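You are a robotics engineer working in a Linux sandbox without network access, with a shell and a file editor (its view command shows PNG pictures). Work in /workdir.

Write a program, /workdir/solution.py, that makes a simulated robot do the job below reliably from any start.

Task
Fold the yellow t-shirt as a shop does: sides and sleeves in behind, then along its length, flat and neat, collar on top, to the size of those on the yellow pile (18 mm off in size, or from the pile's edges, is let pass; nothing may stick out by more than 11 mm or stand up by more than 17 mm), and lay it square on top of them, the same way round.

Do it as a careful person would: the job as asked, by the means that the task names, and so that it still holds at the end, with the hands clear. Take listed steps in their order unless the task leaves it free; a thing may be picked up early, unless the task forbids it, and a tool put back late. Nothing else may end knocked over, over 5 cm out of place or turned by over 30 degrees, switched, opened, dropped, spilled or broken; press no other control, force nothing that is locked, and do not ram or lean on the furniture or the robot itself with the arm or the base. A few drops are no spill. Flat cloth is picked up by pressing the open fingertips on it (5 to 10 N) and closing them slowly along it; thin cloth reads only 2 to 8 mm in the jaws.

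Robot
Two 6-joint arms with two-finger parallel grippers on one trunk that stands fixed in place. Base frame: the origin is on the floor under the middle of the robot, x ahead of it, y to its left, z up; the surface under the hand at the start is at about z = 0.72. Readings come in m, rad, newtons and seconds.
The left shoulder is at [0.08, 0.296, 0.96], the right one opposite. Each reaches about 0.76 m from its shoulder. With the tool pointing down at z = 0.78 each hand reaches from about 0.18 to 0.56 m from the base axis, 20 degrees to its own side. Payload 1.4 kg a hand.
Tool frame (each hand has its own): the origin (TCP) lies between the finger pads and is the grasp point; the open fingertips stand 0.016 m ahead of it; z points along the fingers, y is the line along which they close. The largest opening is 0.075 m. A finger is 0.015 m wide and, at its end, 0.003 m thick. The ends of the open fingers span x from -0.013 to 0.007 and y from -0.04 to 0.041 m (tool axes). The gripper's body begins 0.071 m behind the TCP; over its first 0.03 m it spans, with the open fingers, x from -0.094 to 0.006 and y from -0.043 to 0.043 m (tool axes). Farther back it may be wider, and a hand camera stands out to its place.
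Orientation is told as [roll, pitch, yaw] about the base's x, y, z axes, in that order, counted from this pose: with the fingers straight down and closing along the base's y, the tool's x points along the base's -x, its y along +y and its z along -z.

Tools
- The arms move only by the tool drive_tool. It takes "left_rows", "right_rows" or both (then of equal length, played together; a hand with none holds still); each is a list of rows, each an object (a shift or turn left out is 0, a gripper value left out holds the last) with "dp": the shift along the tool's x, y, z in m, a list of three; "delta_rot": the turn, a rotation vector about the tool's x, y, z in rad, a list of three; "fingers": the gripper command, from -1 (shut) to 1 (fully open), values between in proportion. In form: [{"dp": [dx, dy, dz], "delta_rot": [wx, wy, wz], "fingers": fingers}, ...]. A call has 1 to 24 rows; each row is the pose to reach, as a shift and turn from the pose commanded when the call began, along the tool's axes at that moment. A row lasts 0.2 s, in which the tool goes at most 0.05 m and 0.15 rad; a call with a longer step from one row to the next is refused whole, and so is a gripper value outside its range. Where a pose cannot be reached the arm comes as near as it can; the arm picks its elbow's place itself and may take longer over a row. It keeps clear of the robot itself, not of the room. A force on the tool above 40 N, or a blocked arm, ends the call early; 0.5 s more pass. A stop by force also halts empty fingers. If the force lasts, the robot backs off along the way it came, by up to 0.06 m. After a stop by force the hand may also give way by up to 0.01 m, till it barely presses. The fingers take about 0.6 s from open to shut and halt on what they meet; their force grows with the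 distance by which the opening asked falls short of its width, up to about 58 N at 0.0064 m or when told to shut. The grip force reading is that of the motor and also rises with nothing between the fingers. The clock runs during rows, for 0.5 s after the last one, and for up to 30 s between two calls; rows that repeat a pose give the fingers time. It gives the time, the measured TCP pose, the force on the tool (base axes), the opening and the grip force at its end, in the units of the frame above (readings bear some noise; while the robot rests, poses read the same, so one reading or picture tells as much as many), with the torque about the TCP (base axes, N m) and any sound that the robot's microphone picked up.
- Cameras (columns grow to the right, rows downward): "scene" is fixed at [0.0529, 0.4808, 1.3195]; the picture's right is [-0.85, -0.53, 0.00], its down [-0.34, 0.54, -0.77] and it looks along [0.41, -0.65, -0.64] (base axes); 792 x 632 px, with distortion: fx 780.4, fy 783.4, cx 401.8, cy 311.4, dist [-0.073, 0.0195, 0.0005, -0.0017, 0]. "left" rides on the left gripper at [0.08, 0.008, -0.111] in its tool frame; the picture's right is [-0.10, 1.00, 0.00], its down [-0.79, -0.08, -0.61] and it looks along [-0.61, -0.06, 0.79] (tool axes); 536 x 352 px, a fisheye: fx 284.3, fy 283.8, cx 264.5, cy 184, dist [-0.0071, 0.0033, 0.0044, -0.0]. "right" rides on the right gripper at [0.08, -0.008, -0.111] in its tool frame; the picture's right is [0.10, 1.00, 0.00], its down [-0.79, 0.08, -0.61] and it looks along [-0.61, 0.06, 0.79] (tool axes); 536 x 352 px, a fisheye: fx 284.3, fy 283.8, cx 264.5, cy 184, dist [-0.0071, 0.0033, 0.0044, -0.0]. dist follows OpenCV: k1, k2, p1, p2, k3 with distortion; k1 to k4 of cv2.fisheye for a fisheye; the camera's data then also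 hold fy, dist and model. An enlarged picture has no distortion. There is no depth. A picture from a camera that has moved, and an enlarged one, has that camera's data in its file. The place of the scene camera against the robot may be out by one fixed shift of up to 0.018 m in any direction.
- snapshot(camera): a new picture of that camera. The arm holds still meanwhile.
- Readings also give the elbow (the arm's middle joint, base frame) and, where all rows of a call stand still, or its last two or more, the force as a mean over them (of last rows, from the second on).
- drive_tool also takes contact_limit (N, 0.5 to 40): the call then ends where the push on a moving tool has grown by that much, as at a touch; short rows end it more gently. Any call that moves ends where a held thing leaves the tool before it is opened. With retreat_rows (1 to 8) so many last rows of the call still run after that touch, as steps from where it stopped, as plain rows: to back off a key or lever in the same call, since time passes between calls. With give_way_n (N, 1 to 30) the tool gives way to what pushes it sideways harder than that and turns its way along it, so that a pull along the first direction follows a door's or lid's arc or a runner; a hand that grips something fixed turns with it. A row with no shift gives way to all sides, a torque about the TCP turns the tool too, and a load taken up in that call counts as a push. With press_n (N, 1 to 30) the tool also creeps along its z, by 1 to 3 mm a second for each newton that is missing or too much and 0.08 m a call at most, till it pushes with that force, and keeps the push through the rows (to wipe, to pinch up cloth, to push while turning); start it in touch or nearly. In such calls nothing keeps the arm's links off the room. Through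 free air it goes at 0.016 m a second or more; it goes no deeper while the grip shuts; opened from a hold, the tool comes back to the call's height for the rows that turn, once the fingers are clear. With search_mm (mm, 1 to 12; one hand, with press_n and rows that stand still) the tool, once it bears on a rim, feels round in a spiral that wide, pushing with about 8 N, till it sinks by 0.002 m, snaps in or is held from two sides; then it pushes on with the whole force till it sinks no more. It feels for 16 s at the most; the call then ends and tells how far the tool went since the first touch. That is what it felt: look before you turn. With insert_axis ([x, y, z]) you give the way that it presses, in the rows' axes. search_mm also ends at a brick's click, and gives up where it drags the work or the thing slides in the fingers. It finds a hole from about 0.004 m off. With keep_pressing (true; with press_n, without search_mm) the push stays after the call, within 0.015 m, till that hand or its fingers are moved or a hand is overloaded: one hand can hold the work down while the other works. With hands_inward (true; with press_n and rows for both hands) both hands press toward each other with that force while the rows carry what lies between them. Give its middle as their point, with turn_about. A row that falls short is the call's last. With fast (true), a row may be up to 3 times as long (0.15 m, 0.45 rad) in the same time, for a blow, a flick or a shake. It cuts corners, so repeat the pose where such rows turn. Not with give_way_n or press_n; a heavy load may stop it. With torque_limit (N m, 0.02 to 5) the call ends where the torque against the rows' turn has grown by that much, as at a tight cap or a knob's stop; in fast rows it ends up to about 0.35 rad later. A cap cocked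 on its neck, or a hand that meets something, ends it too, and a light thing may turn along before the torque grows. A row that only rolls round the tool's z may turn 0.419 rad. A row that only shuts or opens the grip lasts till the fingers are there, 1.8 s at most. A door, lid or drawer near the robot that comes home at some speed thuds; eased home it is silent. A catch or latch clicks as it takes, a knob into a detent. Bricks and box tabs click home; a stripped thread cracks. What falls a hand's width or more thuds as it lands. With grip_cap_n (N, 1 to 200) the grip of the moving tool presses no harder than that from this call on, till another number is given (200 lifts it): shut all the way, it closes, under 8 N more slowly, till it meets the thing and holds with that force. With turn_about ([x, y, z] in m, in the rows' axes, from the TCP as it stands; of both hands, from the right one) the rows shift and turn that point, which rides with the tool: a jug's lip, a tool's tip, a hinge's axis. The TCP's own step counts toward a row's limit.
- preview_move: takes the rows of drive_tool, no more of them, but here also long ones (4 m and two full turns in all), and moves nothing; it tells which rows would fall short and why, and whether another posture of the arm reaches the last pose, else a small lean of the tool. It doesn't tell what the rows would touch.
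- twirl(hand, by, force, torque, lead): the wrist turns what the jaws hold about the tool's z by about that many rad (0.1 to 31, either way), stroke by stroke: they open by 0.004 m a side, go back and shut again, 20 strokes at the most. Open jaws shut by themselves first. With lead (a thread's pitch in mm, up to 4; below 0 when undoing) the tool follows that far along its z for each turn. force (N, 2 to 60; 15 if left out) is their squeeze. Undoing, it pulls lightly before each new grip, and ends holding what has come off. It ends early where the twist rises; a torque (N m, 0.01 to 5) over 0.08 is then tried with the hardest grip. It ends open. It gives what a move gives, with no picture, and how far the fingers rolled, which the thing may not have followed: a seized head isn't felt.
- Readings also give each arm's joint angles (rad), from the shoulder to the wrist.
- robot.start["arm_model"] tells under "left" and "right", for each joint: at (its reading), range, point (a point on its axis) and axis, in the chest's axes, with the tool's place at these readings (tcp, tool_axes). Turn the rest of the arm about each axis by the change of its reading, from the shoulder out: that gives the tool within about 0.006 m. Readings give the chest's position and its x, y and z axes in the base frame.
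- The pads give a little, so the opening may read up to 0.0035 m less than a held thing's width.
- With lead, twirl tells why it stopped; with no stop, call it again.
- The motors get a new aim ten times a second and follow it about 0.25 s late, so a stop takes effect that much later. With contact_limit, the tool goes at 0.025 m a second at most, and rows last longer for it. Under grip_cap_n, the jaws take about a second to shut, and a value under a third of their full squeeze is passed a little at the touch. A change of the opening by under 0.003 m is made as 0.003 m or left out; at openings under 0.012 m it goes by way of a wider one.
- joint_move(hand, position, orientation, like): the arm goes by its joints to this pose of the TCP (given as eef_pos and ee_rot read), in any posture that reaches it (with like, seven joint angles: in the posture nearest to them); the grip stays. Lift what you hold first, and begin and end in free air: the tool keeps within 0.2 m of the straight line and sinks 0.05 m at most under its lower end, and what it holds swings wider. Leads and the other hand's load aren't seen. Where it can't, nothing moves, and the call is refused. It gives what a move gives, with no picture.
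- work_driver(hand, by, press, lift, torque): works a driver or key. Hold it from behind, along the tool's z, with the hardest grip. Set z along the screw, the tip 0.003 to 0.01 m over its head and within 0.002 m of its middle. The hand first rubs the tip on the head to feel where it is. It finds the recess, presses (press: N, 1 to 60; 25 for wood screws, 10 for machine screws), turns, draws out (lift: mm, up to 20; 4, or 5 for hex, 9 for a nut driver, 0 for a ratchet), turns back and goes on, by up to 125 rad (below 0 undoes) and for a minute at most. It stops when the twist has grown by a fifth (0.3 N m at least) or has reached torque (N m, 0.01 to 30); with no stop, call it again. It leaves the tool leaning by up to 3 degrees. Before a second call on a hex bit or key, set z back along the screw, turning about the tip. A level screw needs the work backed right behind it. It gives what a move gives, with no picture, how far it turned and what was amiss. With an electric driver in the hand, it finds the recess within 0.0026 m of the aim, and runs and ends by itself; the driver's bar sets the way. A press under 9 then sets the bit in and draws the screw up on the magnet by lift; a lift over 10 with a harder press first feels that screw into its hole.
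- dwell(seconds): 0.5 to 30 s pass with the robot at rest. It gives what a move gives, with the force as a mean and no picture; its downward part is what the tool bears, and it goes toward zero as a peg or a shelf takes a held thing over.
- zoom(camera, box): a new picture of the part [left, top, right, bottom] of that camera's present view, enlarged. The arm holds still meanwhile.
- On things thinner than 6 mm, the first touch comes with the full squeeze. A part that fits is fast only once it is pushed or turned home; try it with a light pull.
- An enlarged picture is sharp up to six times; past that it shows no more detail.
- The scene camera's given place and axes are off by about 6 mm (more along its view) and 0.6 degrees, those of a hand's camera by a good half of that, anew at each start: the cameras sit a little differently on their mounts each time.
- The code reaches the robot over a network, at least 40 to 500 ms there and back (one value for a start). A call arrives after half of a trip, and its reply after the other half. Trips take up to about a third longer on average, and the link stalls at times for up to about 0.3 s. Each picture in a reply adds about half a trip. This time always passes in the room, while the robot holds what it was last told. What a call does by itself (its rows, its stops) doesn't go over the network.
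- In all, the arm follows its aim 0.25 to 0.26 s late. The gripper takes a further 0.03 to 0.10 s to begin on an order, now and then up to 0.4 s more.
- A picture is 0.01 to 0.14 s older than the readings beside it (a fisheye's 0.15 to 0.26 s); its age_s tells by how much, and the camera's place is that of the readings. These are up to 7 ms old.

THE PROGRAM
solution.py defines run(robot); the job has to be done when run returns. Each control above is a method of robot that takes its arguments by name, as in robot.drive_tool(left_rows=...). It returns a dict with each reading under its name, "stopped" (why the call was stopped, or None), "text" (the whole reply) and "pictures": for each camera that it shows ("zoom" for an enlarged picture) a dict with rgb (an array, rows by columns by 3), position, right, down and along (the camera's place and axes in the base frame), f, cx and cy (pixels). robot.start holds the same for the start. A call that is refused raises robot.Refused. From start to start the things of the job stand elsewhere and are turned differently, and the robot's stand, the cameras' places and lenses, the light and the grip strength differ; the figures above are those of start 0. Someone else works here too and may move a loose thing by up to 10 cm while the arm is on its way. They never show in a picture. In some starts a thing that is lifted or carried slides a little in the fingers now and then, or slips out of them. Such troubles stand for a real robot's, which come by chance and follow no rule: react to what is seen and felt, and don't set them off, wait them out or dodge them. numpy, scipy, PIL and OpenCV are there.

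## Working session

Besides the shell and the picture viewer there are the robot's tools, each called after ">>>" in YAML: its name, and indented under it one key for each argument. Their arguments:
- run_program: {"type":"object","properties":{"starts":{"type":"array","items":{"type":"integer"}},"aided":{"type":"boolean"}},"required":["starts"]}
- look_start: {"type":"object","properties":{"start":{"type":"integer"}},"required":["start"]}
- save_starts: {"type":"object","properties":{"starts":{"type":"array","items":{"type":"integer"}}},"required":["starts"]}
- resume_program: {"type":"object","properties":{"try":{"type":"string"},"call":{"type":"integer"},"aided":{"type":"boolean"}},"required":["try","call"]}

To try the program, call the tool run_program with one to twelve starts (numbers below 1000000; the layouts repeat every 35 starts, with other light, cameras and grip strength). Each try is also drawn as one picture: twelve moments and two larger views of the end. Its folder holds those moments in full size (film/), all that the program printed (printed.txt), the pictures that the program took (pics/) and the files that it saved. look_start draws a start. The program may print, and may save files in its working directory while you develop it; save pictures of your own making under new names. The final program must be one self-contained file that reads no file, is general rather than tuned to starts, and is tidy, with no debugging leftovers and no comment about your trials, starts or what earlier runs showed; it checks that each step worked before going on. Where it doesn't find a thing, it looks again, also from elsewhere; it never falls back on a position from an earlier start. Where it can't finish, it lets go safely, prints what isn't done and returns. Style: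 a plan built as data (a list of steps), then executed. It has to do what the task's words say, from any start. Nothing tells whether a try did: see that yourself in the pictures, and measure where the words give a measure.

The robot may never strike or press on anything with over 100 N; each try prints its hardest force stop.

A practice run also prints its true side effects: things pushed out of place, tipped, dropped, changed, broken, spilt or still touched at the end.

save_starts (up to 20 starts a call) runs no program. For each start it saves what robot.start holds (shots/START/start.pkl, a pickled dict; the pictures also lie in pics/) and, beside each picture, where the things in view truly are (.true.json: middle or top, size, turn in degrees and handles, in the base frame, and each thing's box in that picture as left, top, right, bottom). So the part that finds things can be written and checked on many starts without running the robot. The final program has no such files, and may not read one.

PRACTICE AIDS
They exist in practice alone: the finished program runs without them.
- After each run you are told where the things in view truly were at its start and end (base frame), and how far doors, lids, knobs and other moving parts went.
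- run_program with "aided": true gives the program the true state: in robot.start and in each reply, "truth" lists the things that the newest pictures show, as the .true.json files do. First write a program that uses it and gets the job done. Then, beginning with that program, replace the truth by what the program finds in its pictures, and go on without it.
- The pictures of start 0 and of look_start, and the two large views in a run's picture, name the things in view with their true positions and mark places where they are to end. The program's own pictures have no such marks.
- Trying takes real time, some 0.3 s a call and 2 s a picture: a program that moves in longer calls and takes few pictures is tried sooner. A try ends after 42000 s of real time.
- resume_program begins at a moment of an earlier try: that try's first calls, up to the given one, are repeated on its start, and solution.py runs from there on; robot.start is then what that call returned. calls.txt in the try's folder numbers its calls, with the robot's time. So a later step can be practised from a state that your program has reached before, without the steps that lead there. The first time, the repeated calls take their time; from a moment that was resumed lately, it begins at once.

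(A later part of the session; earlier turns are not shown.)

```bash
cd /workdir && ls && cat mk12.py && cat src/e_job.py
```

```text
build.py
cal1.py
cal2.py
cal3.py
cal4.py
cal5.py
cam.py
d2.py
d3.py
dry.py
e1.py
e2.py
e3.py
e4.py
e5.py
e6.py
fake.py
kin.py
lg.py
lib0.py
lib1.py
lib2.py
mk10.py
mk11.py
mk12.py
mk5.py
mk6.py
mk7.py
mk8.py
mk9.py
mkvar.py
mont.py
off.py
old
p1.py
p2.py
p3.py
pics
pl1.py
r1.py
r10.py
r11.py
r2.py
r3.py
r4.py
r5.py
r6.py
r7.py
r7old.py
r8.py
r9.py
rep.py
runs
seg.py
shots
solution.py
src
start0
t1.py
t10.py
t11.py
t12.py
t13.py
t2.py
t3.py
t4.py
t5.py
t6.py
t7.py
t8.py
t9.py
tfake.py
tmp
truths.py
v
vis0.py
w1.py
from build import *
import sys
S=[5,3,4,26,7,13,16,30,9,29,34,8]; V={}
N=[(.208,.099),(-.2185,.094)]; Z=[(.208,.101),(-.2185,.101)]
B=[dict(FOLD_AT=-.017,SIDE_PINCHES=N),dict(FOLD_AT=-.029,SIDE_PINCHES=N),dict(FOLD_AT=-.027,FOLD_HEIGHT=.145,SIDE_PINCHES=Z),dict(FOLD_AT=-.027,FOLD_HEIGHT=.16,SIDE_PINCHES=Z)]
for i,s in enumerate(S): V[s]=dict(B[i//3],SLING=[.75,.55,.35][i%3],BITE=[.04,.05][(i+i//3)%2 if i//3%2 else i%2])
if sys.argv[1:]==['dry']:
    import d3; d3.check(V)
else: build(V,open('src/x_ghost.py' if sys.argv[1:] else 'src/x_extra.py').read()); print(list(V),[v['BITE'] for v in V.values()])


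# ---------------------------------------------------------------- the job

ELSEWHERE = np.array([[0, 0, 0, 0, 0, 0], [0.03, 0.04, 0.05, 15, 0, 0], [-0.02, -0.04, 0.07, -15, -8, 0]])
SURVEY = [{"left": [0.28, 0.20, 0.975, -10, 0, 0], "right": [0.28, -0.30, 0.975, -10, 0, 0]},
          {"left": [0.28, 0.20, 0.975, -35, 0, 0], "right": [0.28, -0.15, 0.975, 25, 0, 0]}]
PARKED = [0.32, 0.30, 0.96, -20, 0, 0]
SLANT = 53                            # the heading at which both hands reach the shirt's left side
SIDE_PINCHES = [(0.208, 0.106), (HEM + 0.025, 0.095)]
SIDE_SPAN = 0.428
SIDE_END = -0.018
SIDE_OPENING, SIDE_FORCE = 0.035, 7
STRIP_PLACE, SIDE_FOLD_X = np.array([0.5, 0.07]), 0.405
TURN_POINTS = [(0.11, 0.03), (-0.15, -0.03)]
FOLD_AT = -0.006
FOLD_SPAN, FOLD_TILTS, FOLD_OPENING, FOLD_FORCE = 0.165, (25, 25), 0.05, 12
FOLD_HEIGHT = None
BEHIND, PITCH, LEAN, BITE, CARRY_LEAN, SLING = 0.122, 20, 20, 0.045, 35, 0.55
GAP, GRIPPED = 0.012, 0.010
STAGES = (0.5, 0)
AGREE = 0.6


class Job:
    """The hands, and the shirt and the pile as last seen."""

    def __init__(self, robot):
        self.hands = Hands(robot)
        self.shirt = self.pile = self.home = None
        self.attempt = 0

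    def sight(self, pictures, guess, doubt, least_edges=20):
        """The thing as the pictures show it, or None. The hands are then steered by what they saw."""
        thing = fit(pictures, guess, doubt, 2.5 * PLAY)
        if thing.edge_count < least_edges or thing.agreement < AGREE:
            return None
        for picture in pictures:
            picture.arm.error = picture.error
        return thing

    def find(self, expected, view, name):
        """Look for a thing round the place where it is expected, from elsewhere if need be."""
        x, y = expected.place
        for shift in ELSEWHERE:
            for hand in view:
                self.hands.arms[hand].error = self.hands.arms[hand].usual_error
            self.hands.move({hand: view[hand] + shift for hand in view}, WIDE)
            pictures = self.hands.look(view)
            guess = search(pictures, expected.shape, (x - 0.13, x + 0.13, y - 0.13, y + 0.13), expected.heading + np.arange(-42, 43, 6))
            thing = self.sight(pictures, guess, 0.05, 35)
            if thing:
                return thing
        raise Trouble(f"the {name} is not to be seen as it should lie")

    def find_shirt(self):
        y = self.shirt.place[1]
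        view = {"left": [0.30, y + 0.17, 0.965, -15, 0, 0], "right": [0.28, min(y - 0.17, -0.1), 0.965, 22, 0, 0]}
        self.shirt = self.find(self.shirt, view, "shirt")

    def find_pile(self):
        view = {"right": [*self.pile.at(-0.05, 0), self.pile.shape.top + 0.19, self.pile.heading, 0, 0]}
        self.pile = self.find(self.pile, view, "pile")

    def look_again(self, thing, part):
        """A thing's place by the part of it that is in view; as it was, if that cannot be made out."""
        seen = self.sight(self.hands.look(), Thing(part, thing.place, thing.heading, thing.warp), 0.03)
        return Thing(thing.shape, seen.place, seen.heading, seen.warp) if seen else thing

    def take(self, poses_for, heights, opening, force):
        """Come down on the shirt by stages, see it anew from each, and pinch it."""
        for height in heights:
            self.hands.move(poses_for(height))
            self.shirt = self.look_again(self.shirt, self.shirt.shape)
        self.hands.pinch(poses_for(0), opening + 0.01 * self.attempt, force, (0.67, 0.33, 0) if self.attempt else STAGES)

    def turn(self, place, heading, points, yaw, opening, delay):
        """Slide the shirt to a new place and heading under both hands; a delay over 1 holds the shift back."""
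        shirt, count = self.shirt, int(np.clip(abs(heading - self.shirt.heading) / 4.4, 10, 22))
        paths = {hand: [] for hand in HANDS}
        for k in np.r_[0, eased(count)]:
            stage = Thing(shirt.shape, shirt.place + (place - shirt.place) * k ** delay, shirt.heading + (heading - shirt.heading) * k, shirt.warp)
            for hand, point in zip(HANDS, np.array(points) * (1 + 0.01 * k)):
                tilt = self.hands.arms[hand].tilt_needed(stage.at(*point), stage.heading + yaw) * (shirt.shape is STRIP)
                paths[hand].append([*stage.at(*point), shirt.shape.top, stage.heading + yaw, tilt, 0])
        self.hands.slide({hand: np.array(path) for hand, path in paths.items()}, 5, opening)
        self.shirt = Thing(shirt.shape, place, heading)

    def axis(self):
        """A point on the middle line of the strip or packet, abreast of the badge, and that line's heading."""
        shirt = self.shirt
        near, far = ((shirt.at(u, v) + shirt.at(u, -v)) / 2 for u, v in shirt.shape.anchors[[0, len(shirt.shape.anchors) // 2 - 1]])
        heading = bearing(far - near)
        return near + unit(heading) * ((shirt.at(*shirt.shape.badge) - near) @ unit(heading)), heading

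    def fold_over(self, where, ways, counts):
        """Pinch the strip across, at a distance behind the badge, and take the pinch along ways of (ahead, height, swing)."""

        def row(ahead, height, swing, span=FOLD_SPAN):
            point, heading = self.axis()
            return [*(point + (ahead - where()) * unit(heading)), TABLE + height, heading, span, swing, *FOLD_TILTS]

        self.take(lambda height: abreast(row(0, 0.013 + height, 0, FOLD_SPAN + max(height - 0.04, 0)), True), (0.12, 0.04), FOLD_OPENING, FOLD_FORCE)
        for way, count in zip(ways, counts):
            self.hands.carry(abreast(curve([row(*stage) for stage in way], count), True))
        *end, _, heading = row(*ways[-1][-1])[:4]
        self.hands.release(-0.012 * unit(heading), 0.04)
        return np.array(end), heading

    def take_by_sides(self):
        """Grip the middle of both side edges: one fingertip rests on the cloth, the other comes along the table.

        Gives the row with which the hands hold them."""
        hands, slant = self.hands, np.cos(np.radians(LEAN))
        wide, u = (BITE + GAP) / slant, self.shirt.shape.badge[0] + NECK - BADGE - BEHIND

        def row(outward, height, opening):
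            left, right = self.shirt.at(u, HALF + 0.002), self.shirt.at(u, -HALF - 0.002)
            return [*(left + right) / 2, TABLE + height, self.axis()[1], np.linalg.norm(left - right) + 2 * outward, PITCH, LEAN, opening]

        for height in 0.11, 0.045:
            hands.move(astride(row(GAP + height / 5, height, wide)), wide)
            self.shirt = self.look_again(self.shirt, self.shirt.shape)
        hands.press(astride(row(GAP + 0.002, 0.007, wide)), 6, wide, 7)
        for hand, pose in astride(row(GAP, 0, wide)).items():
            hands.arms[hand].height_error += pose[0, 2] - hands.now(hand)[2]
        held = row(GRIPPED * slant - BITE, 0.002, GRIPPED)
        rows = np.linspace(row(GAP, 0, wide), held, 7)
        openings = (rows[:-1, 7] + rows[1:, 7]) / 2
        hands.follow(astride(rows[[1, 2, 3, 4, 5, 6, 6, 6]]), np.r_[openings, 0, 0])
        hands.check_hold(TWO_PLIES)
        return np.array(held)

    def put_down(self, held):
        """Undo a grip on the side edges, and leave outward and upward."""
        slant = np.cos(np.radians(held[6]))
        opened = held + [0, 0, 0, 0, 2 * (BITE + GAP - GRIPPED * slant), 0, 0, min((BITE + GAP) / slant, 0.07) - GRIPPED]
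        rows = np.vstack([np.linspace(held, opened, 5)[1:], curve([opened, opened + [0, 0, 0.012, 0, 0.03, 0, 0, 0], opened + [0, 0, 0.08, 0, 0.05, 0, 0, 0]], 5)])
        self.hands.follow(astride(rows), np.r_[held[7], rows[:-1, 7]])

    def pile_left(self):
        return max(self.pile.at(u, WIDTH / 2 + 0.008)[1] for u in (-LENGTH / 2, LENGTH / 2))

    def let_go(self):
        """Lay down what the hands hold, open them and raise them."""
        hands = self.hands
        if any(HOLDING < arm.opening < 0.022 for arm in hands.arms.values()):
            tips = [arm.tip() for arm in hands.arms.values()]
            floor = PILE_TOP if any(np.linalg.norm(tip[:2] - self.pile.place) < 0.16 for tip in tips) else TABLE
            goals = hands.shifted(HANDS, [0, 0, min(floor + 0.03 - min(tip[2] for tip in tips), 0)])
            hands.move({hand: goal * [1, 1, 1, 1, 1, 0.4] for hand, goal in goals.items()})
        hands.release([0, 0], 0.04)


def survey(job):
    """Find the shirt and the pile, and learn the arms' errors from the shirt's known outline."""
    pictures = []
    for view in SURVEY:
        job.hands.move({hand: view[hand] + ELSEWHERE[job.attempt] for hand in HANDS}, WIDE)
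        pictures += job.hands.look()
    guess = search(pictures, FLAT, (0.28, 0.64, -0.2, 0.28), np.arange(-40, 41, 5))
    shirt = fit(pictures, guess, 0.05, ERROR_SPREAD, (0.06, 0.045, 0.03, 0.018, 0.01, 0.008))
    if shirt.edge_count < 120 or shirt.agreement < 0.85:
        raise Trouble("no yellow t-shirt is seen lying flat")
    for arm in job.hands.arms.values():
        arm.usual_error = arm.error = np.mean([picture.error for picture in pictures if picture.arm is arm], 0)
    job.shirt = Thing(SHIRT, shirt.place, shirt.heading)
    area = (0.22, 0.58, -0.64, min(shirt.place[1] - 0.27, -0.18))
    job.pile = search([picture for picture in pictures if picture.arm.hand == "right"], PILE, area, np.arange(-40, 41, 5))


def pile_is_seen(job):
    job.find_pile()


def turn_shirt(job):
    job.find_shirt()
    shirt = job.shirt
    room = np.clip(job.pile_left() + 0.315 - shirt.place[1], 0, 0.03) * (job.attempt == 0)
    sleeve = np.clip(0.61 - shirt.at(0, 0.17)[0], 0.07, 0.1)
    job.turn(np.array([0.495, shirt.place[1] + room]), SLANT, [(sleeve, 0.17), (-0.14, -0.115)], -40, 0.05, 0.8)


def side_is_in_reach(job):
    job.find_shirt()
    far, near = (job.shirt.at(*pinch)[0] for pinch in SIDE_PINCHES)
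    if abs(job.shirt.heading - SLANT) > 12 or near < 0.245 or far > 0.58:
        raise Trouble("the shirt's left side is out of reach")


def fold_sides(job):
    """Hang the shirt from its left fold, lay its right side down, and lay the body back over it."""
    hands = job.hands
    tilt = hands.arms["left"].tilt_needed(job.shirt.at(*SIDE_PINCHES[0]), job.shirt.heading)

    def over(height):
        return np.r_[between(*(job.shirt.at(*pinch) for pinch in SIDE_PINCHES), SHIRT.top + height), 0, tilt, 0]

    def at(out, height, swing, rise):
        return [*(origin + out * unit(-3)), TABLE + height, -3, SIDE_SPAN, swing, 8, 0, *unit(180 - rise)]

    job.take(lambda height: abreast(over(height), False), (0.08, 0.03), SIDE_OPENING, SIDE_FORCE)
    begin = np.r_[over(0), 0, 0]
    origin = np.array([SIDE_FOLD_X, max(job.pile_left() + 0.275, min(0.03, job.shirt.place[1] + 0.04))])
    lifted = [*(begin[:2] + [0.012, -0.008]), TABLE + 0.08, begin[3] + 2, SIDE_SPAN, 7, tilt, 0, 0, 0]
    swung = [*((begin[:2] + origin) / 2 + [0.02, 0]), TABLE + 0.27, (begin[3] - 3) / 2, SIDE_SPAN, 26, tilt / 2 + 8, 4, 0, 0]
    hanging, spread = at(0, 0.41, 46, 90), at(0.19, 0.2, 36, 90)
    for waypoints, count in [
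            ([begin, lifted], 4),
            ([lifted, swung, hanging], 13),
            ([hanging, at(0.02, 0.37, 44, 90), spread], 10),
            ([spread, at(SIDE_END + 0.118, 0.118, 27, 45), at(SIDE_END + 0.022, 0.035, 25, 10), at(SIDE_END, 0.014, 25, 0)], 12)]:
        rows = curve(waypoints, count)
        paths = abreast(rows[:, :8], False)
        for hand, (_, v) in zip(HANDS, SIDE_PINCHES):
            paths[hand][:, [0, 2]] += 2 * (v - 0.095) * rows[:, 8:]
        hands.carry(paths)
    hands.release([-0.02, 0])
    job.shirt = Thing(STRIP, origin + (SIDE_END + 0.093) * unit(-3), 88)


def sides_are_in(job):
    job.find_shirt()


def turn_strip(job):
    job.turn(STRIP_PLACE, -3, TURN_POINTS, -25, WIDE, 2)


def strip_is_ahead(job):
    job.find_shirt()
    if abs(job.shirt.heading) > 16 or np.linalg.norm(job.shirt.place - STRIP_PLACE) > 0.04:
        raise Trouble("the strip does not lie straight ahead")


def fold_in_half(job):
    """Lift the strip by its middle till the hem's half hangs, and lay it down backward with that half below."""
    h, lower = FOLD_HEIGHT, FOLD_AT - HEM - 0.005
    if h:
        trail, end = np.interp(h, [0.11, 0.13, 0.15, 0.17, 0.19], [0.155, 0.135, 0.113, 0.088, 0.06]), 0.272 - job.shirt.at(FOLD_AT, 0)[0]
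        ahead = end + 0.21 + trail
        top, over = (ahead, h, 25), (end + 0.075, h, 18)
        ways, counts = [[(0, 0.013, 0), (0.35 * ahead, 0.08, 10), top], [top, over], [over, (end + 0.025, 0.06, 12), (end, 0.018, 9)]], [8, 10, 8]
    else:
        top, end = (0.07, lower + 0.004, 25), 0.075 - lower
        ways, counts = [[(0, 0.013, 0), (0.02, 0.09, 10), top],
                        [top, (0.062, lower - 0.025, 25), (end + 0.08, 0.65 * lower, 22), (end + 0.012, 0.045, 18), (end, 0.016, 16)]], [9, 13]
    end, heading = job.fold_over(lambda: BADGE - FOLD_AT, ways, counts)
    job.shirt = Thing(PACKET, end + 0.118 * unit(heading), heading)


def packet_is_folded(job):
    job.find_shirt()


def near_pile(job):
    """The pile where both hands reach it, if possible so that a straight push on its side takes it home."""
    home, y = job.home, min(job.shirt.place[1] - 0.31, -0.24)
    x = np.clip(home.place[0] + (home.place[1] - y) * np.tan(np.radians(home.heading)), 0.32, 0.385)
    return Thing(PILE, [x, y], max(home.heading, -8))


def fetch_pile(job):
    """Press on the middle of the pile and draw it."""
    job.find_pile()
    job.home = job.home or job.pile
    pile, goal = job.pile, near_pile(job)
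    begin, way = np.r_[pile.place, PILE_TOP, pile.heading, 0, 0], np.r_[goal.place - pile.place, 0, goal.heading - pile.heading, 0, 0]
    way[:2] += 0.01 * unit(bearing(way))
    steps = np.r_[0, eased(int(np.clip(np.linalg.norm(way[:2]) / 0.015, 8, 24)))]
    job.hands.slide({"right": begin + steps[:, None] * way}, 10, WIDE)
    job.pile = goal


def pile_is_near(job):
    job.find_pile()
    if np.linalg.norm(job.pile.place - near_pile(job).place) > 0.035:
        raise Trouble("the pile is not within reach of both hands")


def lay_on_pile(job):
    """Take the packet by both sides, carry it as a sling, set its middle on the pile and spread it."""
    hands = job.hands
    held = job.take_by_sides()
    half = held[4] / 2 - GRIPPED
    length = (held[:2] - job.shirt.at(PACKET_SIDE[0][0], 0)) @ unit(held[3]) + BEHIND
    goal = job.pile.at(0.003 + length / 2 - BEHIND, -0.005)

    def slung(place, heading, floor, shares, leans):
        shares = np.atleast_1d(shares)
        heights = floor + 0.9 * half * np.sqrt(1 - shares ** 2)
        return np.column_stack(np.broadcast_arrays(*place, heights, heading, 2 * (half * shares + GRIPPED), PITCH, leans, GRIPPED))

    shares = np.cos(np.arccos(SLING) * np.r_[0, eased(6)])
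    raised = slung(held[:2], held[3], held[2], shares, np.linspace(LEAN, CARRY_LEAN, 7))
    spread = slung(goal, job.pile.heading, PILE_TOP + 0.006, shares[::-1], CARRY_LEAN)
    high, over = (np.r_[row[:2], spread[0, 2] + 0.065, row[3:]] for row in (raised[-1], spread[0]))
    for rows in raised[1:], curve([raised[-1], high], 6), curve([high, over], 10), curve([over, spread[0]], 5), spread[1:]:
        hands.carry(astride(rows))
    job.put_down(spread[-1])
    hands.move({"left": PARKED, "right": [*job.pile.at(-0.05, -0.06), 0.98, job.pile.heading + 20, 0, 0]}, WIDE)
    job.pile = Thing(ON_PILE, job.pile.place, job.pile.heading)


def shirt_is_on_pile(job):
    job.find_pile()


def push_pile(job, forward, travel, heading):
    """Push on the lowest shirt's near end or left side with both fingertips, and steer it to a heading on the way."""
    hands, pile = job.hands, job.pile
    aim, depth, yaw, tilt = (0, LENGTH / 2 - 0.008, 0, 15) if forward else (-90, WIDTH / 2, 90, -15)
    steps = np.r_[0, eased(int(np.clip(travel / 0.015 + 3, 5, 20)))]
    headings = pile.heading + steps * np.clip(heading - pile.heading, -150 * travel, 150 * travel)
    ways = unit(headings + aim).T
    places = pile.place + np.cumsum(ways * np.diff(steps, prepend=0)[:, None], 0) * travel

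    def at(i, back=0, z=TABLE + 0.011):
        return [*(places[i] - ways[i] * (depth + back)), z, headings[i] + yaw, tilt, 0]

    hands.move({"right": at(0, 0.035, 0.88)}, WIDE)
    hands.move({"right": at(0, 0.035)})
    hands.follow({"right": [at(0, 0.025), at(0, 0.012)] + [at(i) for i in range(len(steps))]})
    hands.follow({"right": curve([at(-1), at(-1, 0.03, TABLE + 0.02), at(-1, 0.04, 0.88)], 7)})
    job.pile = Thing(pile.shape, places[-1], headings[-1])


def return_pile(job):
    """Push the pile home by stages, to the right and then forward."""
    if job.home is None:
        return
    job.hands.move({"left": PARKED})
    for _ in range(5):
        way = job.home.place - job.pile.place
        ahead, right = way @ unit(job.pile.heading), way @ unit(job.pile.heading - 90)
        if right > 0.018:
            straight = np.clip(bearing(way) + 90, job.home.heading - 12, job.home.heading + 12)
            push_pile(job, False, min(right, 0.17), straight if right > 0.1 else job.home.heading)
        elif ahead > 0.018:
            push_pile(job, True, ahead, job.home.heading)
        else:
            break
        job.find_pile()


def pile_is_home(job):
    if job.home and (np.linalg.norm(job.home.place - job.pile.place) > 0.04 or abs(job.home.heading - job.pile.heading) > 25):
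        raise Trouble("the pile is not back in its place")


Step = namedtuple("Step", "name action check tries tidying", defaults=(3, False))

PLAN = [
    Step("find the shirt and the pile", survey, pile_is_seen),
    Step("turn the shirt within reach of both hands", turn_shirt, side_is_in_reach),
    Step("fold the sides and sleeves in behind", fold_sides, sides_are_in),
    Step("turn the shirt back", turn_strip, strip_is_ahead),
    Step("fold the shirt along its length", fold_in_half, packet_is_folded),
    Step("draw the pile within reach", fetch_pile, pile_is_near),
    Step("lay the shirt on the pile", lay_on_pile, shirt_is_on_pile),
    Step("push the pile back to its place", return_pile, pile_is_home, 1, True),
]


def carry_out(job, step):
    """Do a step till its check passes. Gives what is wrong in the end, or None."""
    before = job.shirt and job.shirt.shape, job.pile and job.pile.shape
    for job.attempt in range(step.tries):
        try:
            if job.attempt and step.action in (fold_sides, turn_strip, fold_in_half, lay_on_pile):
                job.find_shirt()
            step.action(job)
            step.check(job)
            return None
        except Trouble as trouble:
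            wrong = trouble
            try:
                job.let_go()
            except Trouble:
                break
            if before[0] and before != (job.shirt.shape, job.pile.shape):
                break
    return wrong


def run(robot):
    job, failed = Job(robot), False
    for step in PLAN:
        if failed and not step.tidying:
            print(f"Not done: {step.name}.")
            continue
        wrong = carry_out(job, step)
        if wrong:
            print(f"Not done: {step.name} ({wrong}).")
            failed = True
```

```bash
cd /workdir && cat src/c_shapes.py && cat src/a_geom.py
```

```text
# ---------------------------------------------------------------- the shirts

HEM, SHOULDER, NECK = -0.2435, 0.231, 0.2435      # places along the flat shirt, from its middle
BADGE = 0.1165
WIDTH, LENGTH, PILE_TOP = 0.215, 0.244, TABLE + 0.058
HALF = 0.101                                      # half the width of the strip that the side folds leave
COLLAR = [(NECK, 0.071), (0.257, 0.059), (0.2465, 0.038), (0.242, 0.015)]
OPEN_SIDE = [(HEM, 0.184), (0.0515, 0.185), (0.0385, 0.222), (0.1395, 0.286), (0.2155, 0.150)]


def both_sides(left, *height):
    return [(u, v, *height) for u, v in left] + [(u, -v, *height) for u, v in reversed(left)]


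FLAT = Shape(both_sides(OPEN_SIDE + COLLAR, TABLE + 0.0035), TABLE + 0.006, 0.002, (BADGE, 0))
SHIRT = Shape(FLAT.corners, FLAT.top, 0.002, FLAT.badge, both_sides([(HEM, 0.184), (0.05, 0.185), (0.14, 0.286)]) + [(NECK, 0)])
STRIP_SIDE = [(HEM, HALF - 0.005), (0, HALF), (SHOULDER, HALF + 0.005)]
STRIP = Shape(both_sides(STRIP_SIDE + COLLAR, TABLE + 0.010), TABLE + 0.013, 0.004, (BADGE, 0), both_sides(STRIP_SIDE) + [(BADGE, 0)])
PACKET_SIDE = [(-0.127, HALF - 0.003), (0, HALF + 0.002), (SHOULDER - 0.12, HALF + 0.007)]
PACKET = Shape(both_sides(PACKET_SIDE + [(u - 0.12, v) for u, v in COLLAR], TABLE + 0.015), TABLE + 0.024, 0.005, (BADGE - 0.12, 0),
               both_sides(PACKET_SIDE) + [(BADGE - 0.12, 0)])
PILE = Shape([(u, v, TABLE + 0.048) for u, v in [
    (-0.106, 0.090), (-0.052, 0.098), (0.024, 0.103), (0.090, 0.103), (0.123, 0.072), (0.120, -0.050), (0.113, -0.090),
    (0.090, -0.112), (0.0, -0.112), (-0.050, -0.108), (-0.110, -0.099), (-0.114, -0.040), (-0.110, 0.045)]],
    TABLE + 0.053, 0.003, (-0.014, 0.003), tall=True)
PILE_NEAR_HALF = Shape(PILE.corners, PILE.top, 0.003, PILE.badge, keep=lambda point: point[0] < 0, tall=True)
ON_PILE = Shape(both_sides([(-0.122, 0.102), (0.105, 0.11), (0.122, 0.075)], PILE_TOP + 0.012), PILE_TOP + 0.025, 0.004, (-0.01, 0),
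                both_sides([(-0.122, 0.102), (0.105, 0.11)]) + [(-0.01, 0)], tall=True)
"""Fold the yellow t-shirt as a shop does and lay it on the yellow pile.

The shirt is turned on the table till both hands reach its left side, pinched there, lifted and laid
down in a zigzag, which folds both sides in behind. The strip is turned back, pinched across its
middle and laid on the pile, which is drawn within reach for that and pushed back afterwards.
"""
from collections import namedtuple

import cv2
import numpy as np
from scipy.interpolate import PchipInterpolator, RBFInterpolator
from scipy.spatial.transform import Rotation

HANDS = ("left", "right")
TABLE = 0.72                          # height of the table top
TOOL_DOWN = np.diag([-1.0, 1.0, -1.0])
FINGERTIP = 0.016                     # how far the fingertips stand ahead of the TCP
WIDE = 0.075                          # the largest opening


class Trouble(Exception):
    """A step did not work."""


# ---------------------------------------------------------------- geometry
# A pose is (x, y, z, yaw, tilt, lean) of the fingertips, in m and degrees. The fingers close across
# the yaw; tilt swings them forward along it, lean to its right. The camera rides behind them.

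def unit(degrees):
    return np.array([np.cos(np.radians(degrees)), np.sin(np.radians(degrees))])


def bearing(vector):
    return np.degrees(np.arctan2(vector[1], vector[0]))


def skew(v):
    return np.array([[0, -v[2], v[1]], [v[2], 0, -v[0]], [-v[1], v[0], 0]])


def turned(rotvec):
    return cv2.Rodrigues(np.asarray(rotvec, float))[0]


def rotvec(matrix):
    return cv2.Rodrigues(matrix)[0].ravel()


def squared_up(axes):
    u, _, vt = np.linalg.svd(np.array(axes, float).T)
    return u @ vt


def tool_axes(yaw, tilt, lean):
    yaw, tilt, lean = np.radians([yaw, tilt, lean])
    return turned([0, 0, yaw]) @ turned([-lean, 0, 0]) @ turned([0, -tilt, 0]) @ TOOL_DOWN


def eased(count):
    """Fractions of a way, one for each row, slow at both ends."""
    t = np.arange(1, count + 1) / count
    return t - 0.8 * np.sin(2 * np.pi * t) / (2 * np.pi)


def curve(waypoints, count):
    """Rows along a smooth curve through waypoints that begin with x, y, z."""
    waypoints = np.array(waypoints, float)
    way = np.r_[0, np.cumsum(np.linalg.norm(np.diff(waypoints[:, :3], axis=0), axis=1) + 1e-4)]
    return PchipInterpolator(way / way[-1], waypoints)(eased(count))


# ---------------------------------------------------------------- arms
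# An arm's error is what its readings leave out: six joint offsets (rad) and a shift (m).

ERROR_SPREAD = np.r_[np.radians([0.8, 0.5, 0.6, 2.0, 1.8, 2.2]), 0.003, 0.003, 0.005]
PLAY = np.r_[np.radians([0.1, 0.1, 0.15, 0.7, 0.5, 0.4]), 0.0015, 0.0015, 0.002]
JOINTS = [0, 1, 3, 4, 5, 6]           # the seventh listed joint is fixed


class Arm:
    """One arm's kinematics, its latest readings and its estimated error."""

    def __init__(self, hand, start):
        model, chest = start["arm_model"][hand], np.array(start["chest position"])
        axes = np.array(model["axis"])[JOINTS]
        self.hand = hand
        self.zero = np.array(model["at"])[JOINTS]
        self.points = np.array(model["point"])[JOINTS] + chest
        self.axes = axes / np.linalg.norm(axes, axis=1, keepdims=True)
        self.zero_axes = squared_up(model["tool_axes"])
        self.zero_tip = np.array(model["tcp"]) + chest + self.zero_axes[:, 2] * FINGERTIP
        self.limits = np.array(model["range"])[JOINTS] + [0.07, -0.07]
        self.limits[2, 0] = 0.72      # a nearly straight elbow misreads forces
        self.usual_error = np.zeros(9)
        self.error = np.zeros(9)
        self.height_error = 0.0
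        self.read(start)
        self.pose = np.r_[self.tip(), np.degrees(start[hand + "_ee_rot"][2]), 0, 0]

    def read(self, reply):
        self.tcp = np.array(reply[self.hand + "_eef_pos"])
        self.rotation = Rotation.from_euler("xyz", reply[self.hand + "_ee_rot"]).as_matrix() @ TOOL_DOWN
        self.joints = np.array(reply[self.hand + "_joint angles"])[JOINTS]
        self.opening = reply[self.hand + "_opening"]

    def forward(self, joints):
        """Fingertip, tool axes, and how a turn of each joint shifts and turns the fingertip."""
        rotation, shift, points, axes = np.eye(3), np.zeros(3), np.zeros((6, 3)), np.zeros((6, 3))
        for i in range(6):
            points[i], axes[i] = rotation @ self.points[i] + shift, rotation @ self.axes[i]
            rotation = rotation @ turned(self.axes[i] * (joints[i] - self.zero[i]))
            shift = points[i] - rotation @ self.points[i]
        tip = rotation @ self.zero_tip + shift
        return tip, rotation @ self.zero_axes, np.vstack([np.cross(axes, tip - points).T, axes.T])

    def error_effect(self, joints, point=None):
        """The matrix that takes an error to the shift and turn of the fingertip, or of a point on the hand."""
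        tip, _, effect = self.forward(joints)
        if point is not None:
            effect[:3] -= skew(point - tip) @ effect[3:]
        return np.hstack([effect, np.eye(6, 3)])

    def slip(self, joints):
        """The shift and turn from the fingertips as read to the true ones. Heights go by touch, not by sight."""
        slip = self.error_effect(joints) @ self.error
        slip[2] = self.height_error
        return slip

    def tip(self):
        return self.tcp + self.rotation[:, 2] * FINGERTIP + self.slip(self.joints)[:3]

    def inverse(self, tip, rotation, joints):
        """Joints that put the fingertips there, with the nearest orientation that the arm can take."""
        weight = np.r_[1, 1, 1, 0.02, 0.02, 0.02]
        for _ in range(30):
            now, axes, effect = self.forward(joints)
            miss, effect, free = weight * np.r_[tip - now, rotvec(rotation @ axes.T)], weight[:, None] * effect, np.ones(6, bool)
            for _ in range(3):
                step = np.linalg.solve((effect * free).T @ (effect * free) + 2e-5 * np.eye(6), (effect * free).T @ miss)
                stuck = free & np.where(step < 0, joints <= self.limits[:, 0], joints >= self.limits[:, 1])
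                if not stuck.any():
                    break
                free &= ~stuck
            size = np.abs(step).max()
            joints = np.clip(joints + step * min(1, 0.3 / max(size, 1e-9)), *self.limits.T)
            if size < 2e-3:
                break
        return joints

    def tilt_needed(self, place, yaw):
        """The least tilt with which the fingertips reach a place on the table, both at one height."""
        for tilt in range(0, 42, 3):
            axes = tool_axes(yaw, tilt, 0)
            reached = self.forward(self.inverse(np.r_[place, TABLE + 0.04], axes, self.zero))[1]
            if np.linalg.norm(rotvec(axes @ reached.T)) < 0.015:
                break
        return tilt

    def aims(self, poses):
        """The TCP places and tool axes to command so that the fingertips truly take these poses."""
        aims, joints = [], self.joints
        for pose in poses:
            slip = self.slip(joints)
            tip = pose[:3] - slip[:3]
            joints = self.inverse(tip, turned(-slip[3:]) @ tool_axes(*pose[3:]), joints)
            axes = self.forward(joints)[1]
            aims.append((tip - axes[:, 2] * FINGERTIP, axes))
        return aims
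```

```bash
cd /workdir && cat src/d_move.py
```

```text
# ---------------------------------------------------------------- moving

ROW_SHIFT, ROW_TURN, CALL_ROWS = 0.048, 0.145, 24
HOLDING = 0.0012                      # shut jaws that read wider than this have cloth between them
TWO_PLIES = 0.0022                    # and wider than this, a pinch of both the front and the back


def finger_command(opening):
    return float(np.clip(2 * opening / WIDE - 1, -1, 1))


def abreast(rows, facing):
    """Both hands' poses from rows of x, y, z, heading, span, swing, left tilt, right tilt.

    The hands stand side by side across the heading and close along it; swing brings the fingers of both
    forward. The right hand is turned to the left, and the left one either faces it or is turned alike.
    """
    x, y, z, heading, span, swing, *tilts = np.atleast_2d(rows).T
    paths = {}
    for hand, side, tilt in zip(HANDS, (1, -1), tilts):
        out, turn = side * span / 2 * unit(heading + 90), -side if facing else 1
        paths[hand] = np.column_stack([x + out[0], y + out[1], z, heading + 90 * turn, tilt, swing * turn])
    return paths


def astride(rows):
    """Both hands' poses from rows of x, y, z, heading, span, pitch, lean, opening.

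    The hands close across the heading and lean toward each other; the place and the span are those of
    their outer fingertips. Pitch brings the fingers of both forward.
    """
    x, y, z, heading, span, pitch, lean, opening = np.atleast_2d(rows).T
    paths = {}
    for hand, side in zip(HANDS, (1, -1)):
        turn = Rotation.from_euler("ZYX", np.column_stack([heading, -pitch, -side * lean]), degrees=True)
        out = np.column_stack([*(side * span / 2 * unit(heading + 90)), 0 * z])
        yaw, roll, tilt = turn.as_euler("ZXY", degrees=True).T
        middle = np.column_stack([x, y, z]) + out - turn.apply([0, side / 2, 0]) * opening[:, None]
        paths[hand] = np.column_stack([middle, yaw, -tilt, -roll])
    return paths


def between(left, right, z):
    """The x, y, z, heading and span with which the hands stand at two places."""
    return [*(left + right) / 2, z, (bearing(left - right) + 90) % 360 - 180, np.linalg.norm(left - right)]


class Hands:
    """Both arms, with their grips and cameras."""

    def __init__(self, robot):
        self.robot = robot
        self.arms = {hand: Arm(hand, robot.start) for hand in HANDS}

    def drive(self, rows, **options):
        try:
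            reply = self.robot.drive_tool(**{hand + "_rows": rows[hand] for hand in rows}, **options)
        except self.robot.Refused as refusal:
            raise Trouble(f"a move was refused: {refusal}") from refusal
        for arm in self.arms.values():
            arm.read(reply)
        if reply["stopped"]:
            raise Trouble(f"a move was stopped: {reply['stopped']}")

    def follow(self, paths, opening=None, **options):
        """Take the fingertips through poses, a row for each, with more rows where a step is too long."""
        arms = [self.arms[hand] for hand in paths]
        aims = list(zip(*(arm.aims(np.atleast_2d(paths[arm.hand])) for arm in arms)))
        stages, grips = [[(arm.tcp, arm.rotation) for arm in arms]], []
        for stage, width in zip(aims, np.broadcast_to(opening, len(aims))):
            steps = [(p0, r0, p1 - p0, rotvec(r0.T @ r1)) for (p0, r0), (p1, r1) in zip(stages[-1], stage)]
            count = 1 + int(max(max(np.linalg.norm(shift) / ROW_SHIFT, np.linalg.norm(turn) / ROW_TURN) for *_, shift, turn in steps))
            stages += [[(p0 + shift * k, r0 @ turned(turn * k)) for p0, r0, shift, turn in steps] for k in np.arange(1, count + 1) / count]
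            grips += [{} if width is None else {"fingers": finger_command(width)}] * count
        for arm in arms:
            arm.pose = np.atleast_2d(paths[arm.hand])[-1]
        for first in range(0, len(grips), CALL_ROWS):
            begin, *chunk = stages[first:first + CALL_ROWS + 1]
            self.drive({arm.hand: [{"dp": (r0.T @ (stage[i][0] - p0)).tolist(), "delta_rot": rotvec(r0.T @ stage[i][1]).tolist(), **grip}
                                   for stage, grip in zip(chunk, grips[first:])] for i, (arm, (p0, r0)) in enumerate(zip(arms, begin))}, **options)
        for arm in arms:
            if np.linalg.norm(arm.tip() - arm.pose[:3]) > 0.03:
                raise Trouble(f"the {arm.hand} hand does not get where it should")

    def move(self, goals, opening=None):
        """Go straight to a pose for each hand, and come to rest gently."""
        begins = {hand: self.now(hand) for hand in goals}
        ways = {hand: np.ravel(goals[hand]) - begins[hand] for hand in goals}
        count = 3 + int(max(max(np.linalg.norm(way[:3]) / 0.028, np.linalg.norm(way[3:]) / 5) for way in ways.values()))
        self.follow({hand: begins[hand] + eased(count)[:, None] * ways[hand] for hand in goals}, opening)

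    def now(self, hand):
        return np.r_[self.arms[hand].tip(), self.arms[hand].pose[3:]]

    def shifted(self, hands, shift):
        return {hand: self.now(hand) + np.r_[shift, 0, 0, 0] for hand in hands}

    def press(self, poses, force, opening, rows=4):
        """Set the open fingertips down at these poses and press."""
        self.move(poses, opening)
        self.drive({hand: [{"dp": [0, 0, 0]}] * rows for hand in poses}, press_n=force)

    def slide(self, paths, force, opening):
        """Come down at the start of each path, press, take what lies there along the paths, and rise."""
        self.move({hand: path[0] + [0, 0, 0.07, 0, 0, 0] for hand, path in paths.items()}, opening)
        self.press({hand: path[0] for hand, path in paths.items()}, force, opening)
        self.follow({hand: path[1:] - path[0] + self.now(hand) for hand, path in paths.items()}, press_n=force)
        self.move(self.shifted(paths, [0, 0, 0.07]))

    def pinch(self, poses, opening, force, stages=(0.5, 0)):
        """Pick up flat cloth: press the open fingertips on it and close them slowly."""
        self.press(poses, force, opening)
        self.drive({hand: [{"fingers": finger_command(opening * k)} for k in stages] for hand in poses}, press_n=force)
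        self.check_hold(TWO_PLIES)

    def check_hold(self, least=HOLDING):
        for hand, arm in self.arms.items():
            if arm.opening < least:
                raise Trouble(f"the {hand} hand does not hold the cloth")

    def carry(self, paths):
        self.follow(paths)
        self.check_hold()

    def release(self, away, opening=0.03):
        """Open a little, then leave upward and to the side."""
        leave = np.outer([0, 0.02, 0.04, 0.4, 1], np.r_[away, 0.065, 0, 0, 0])
        self.follow({hand: self.now(hand) + leave for hand in HANDS}, opening)

    def look(self, hands=HANDS):
        return [Picture(self.robot.snapshot(camera=hand)["pictures"][hand], self.arms[hand]) for hand in hands]
```

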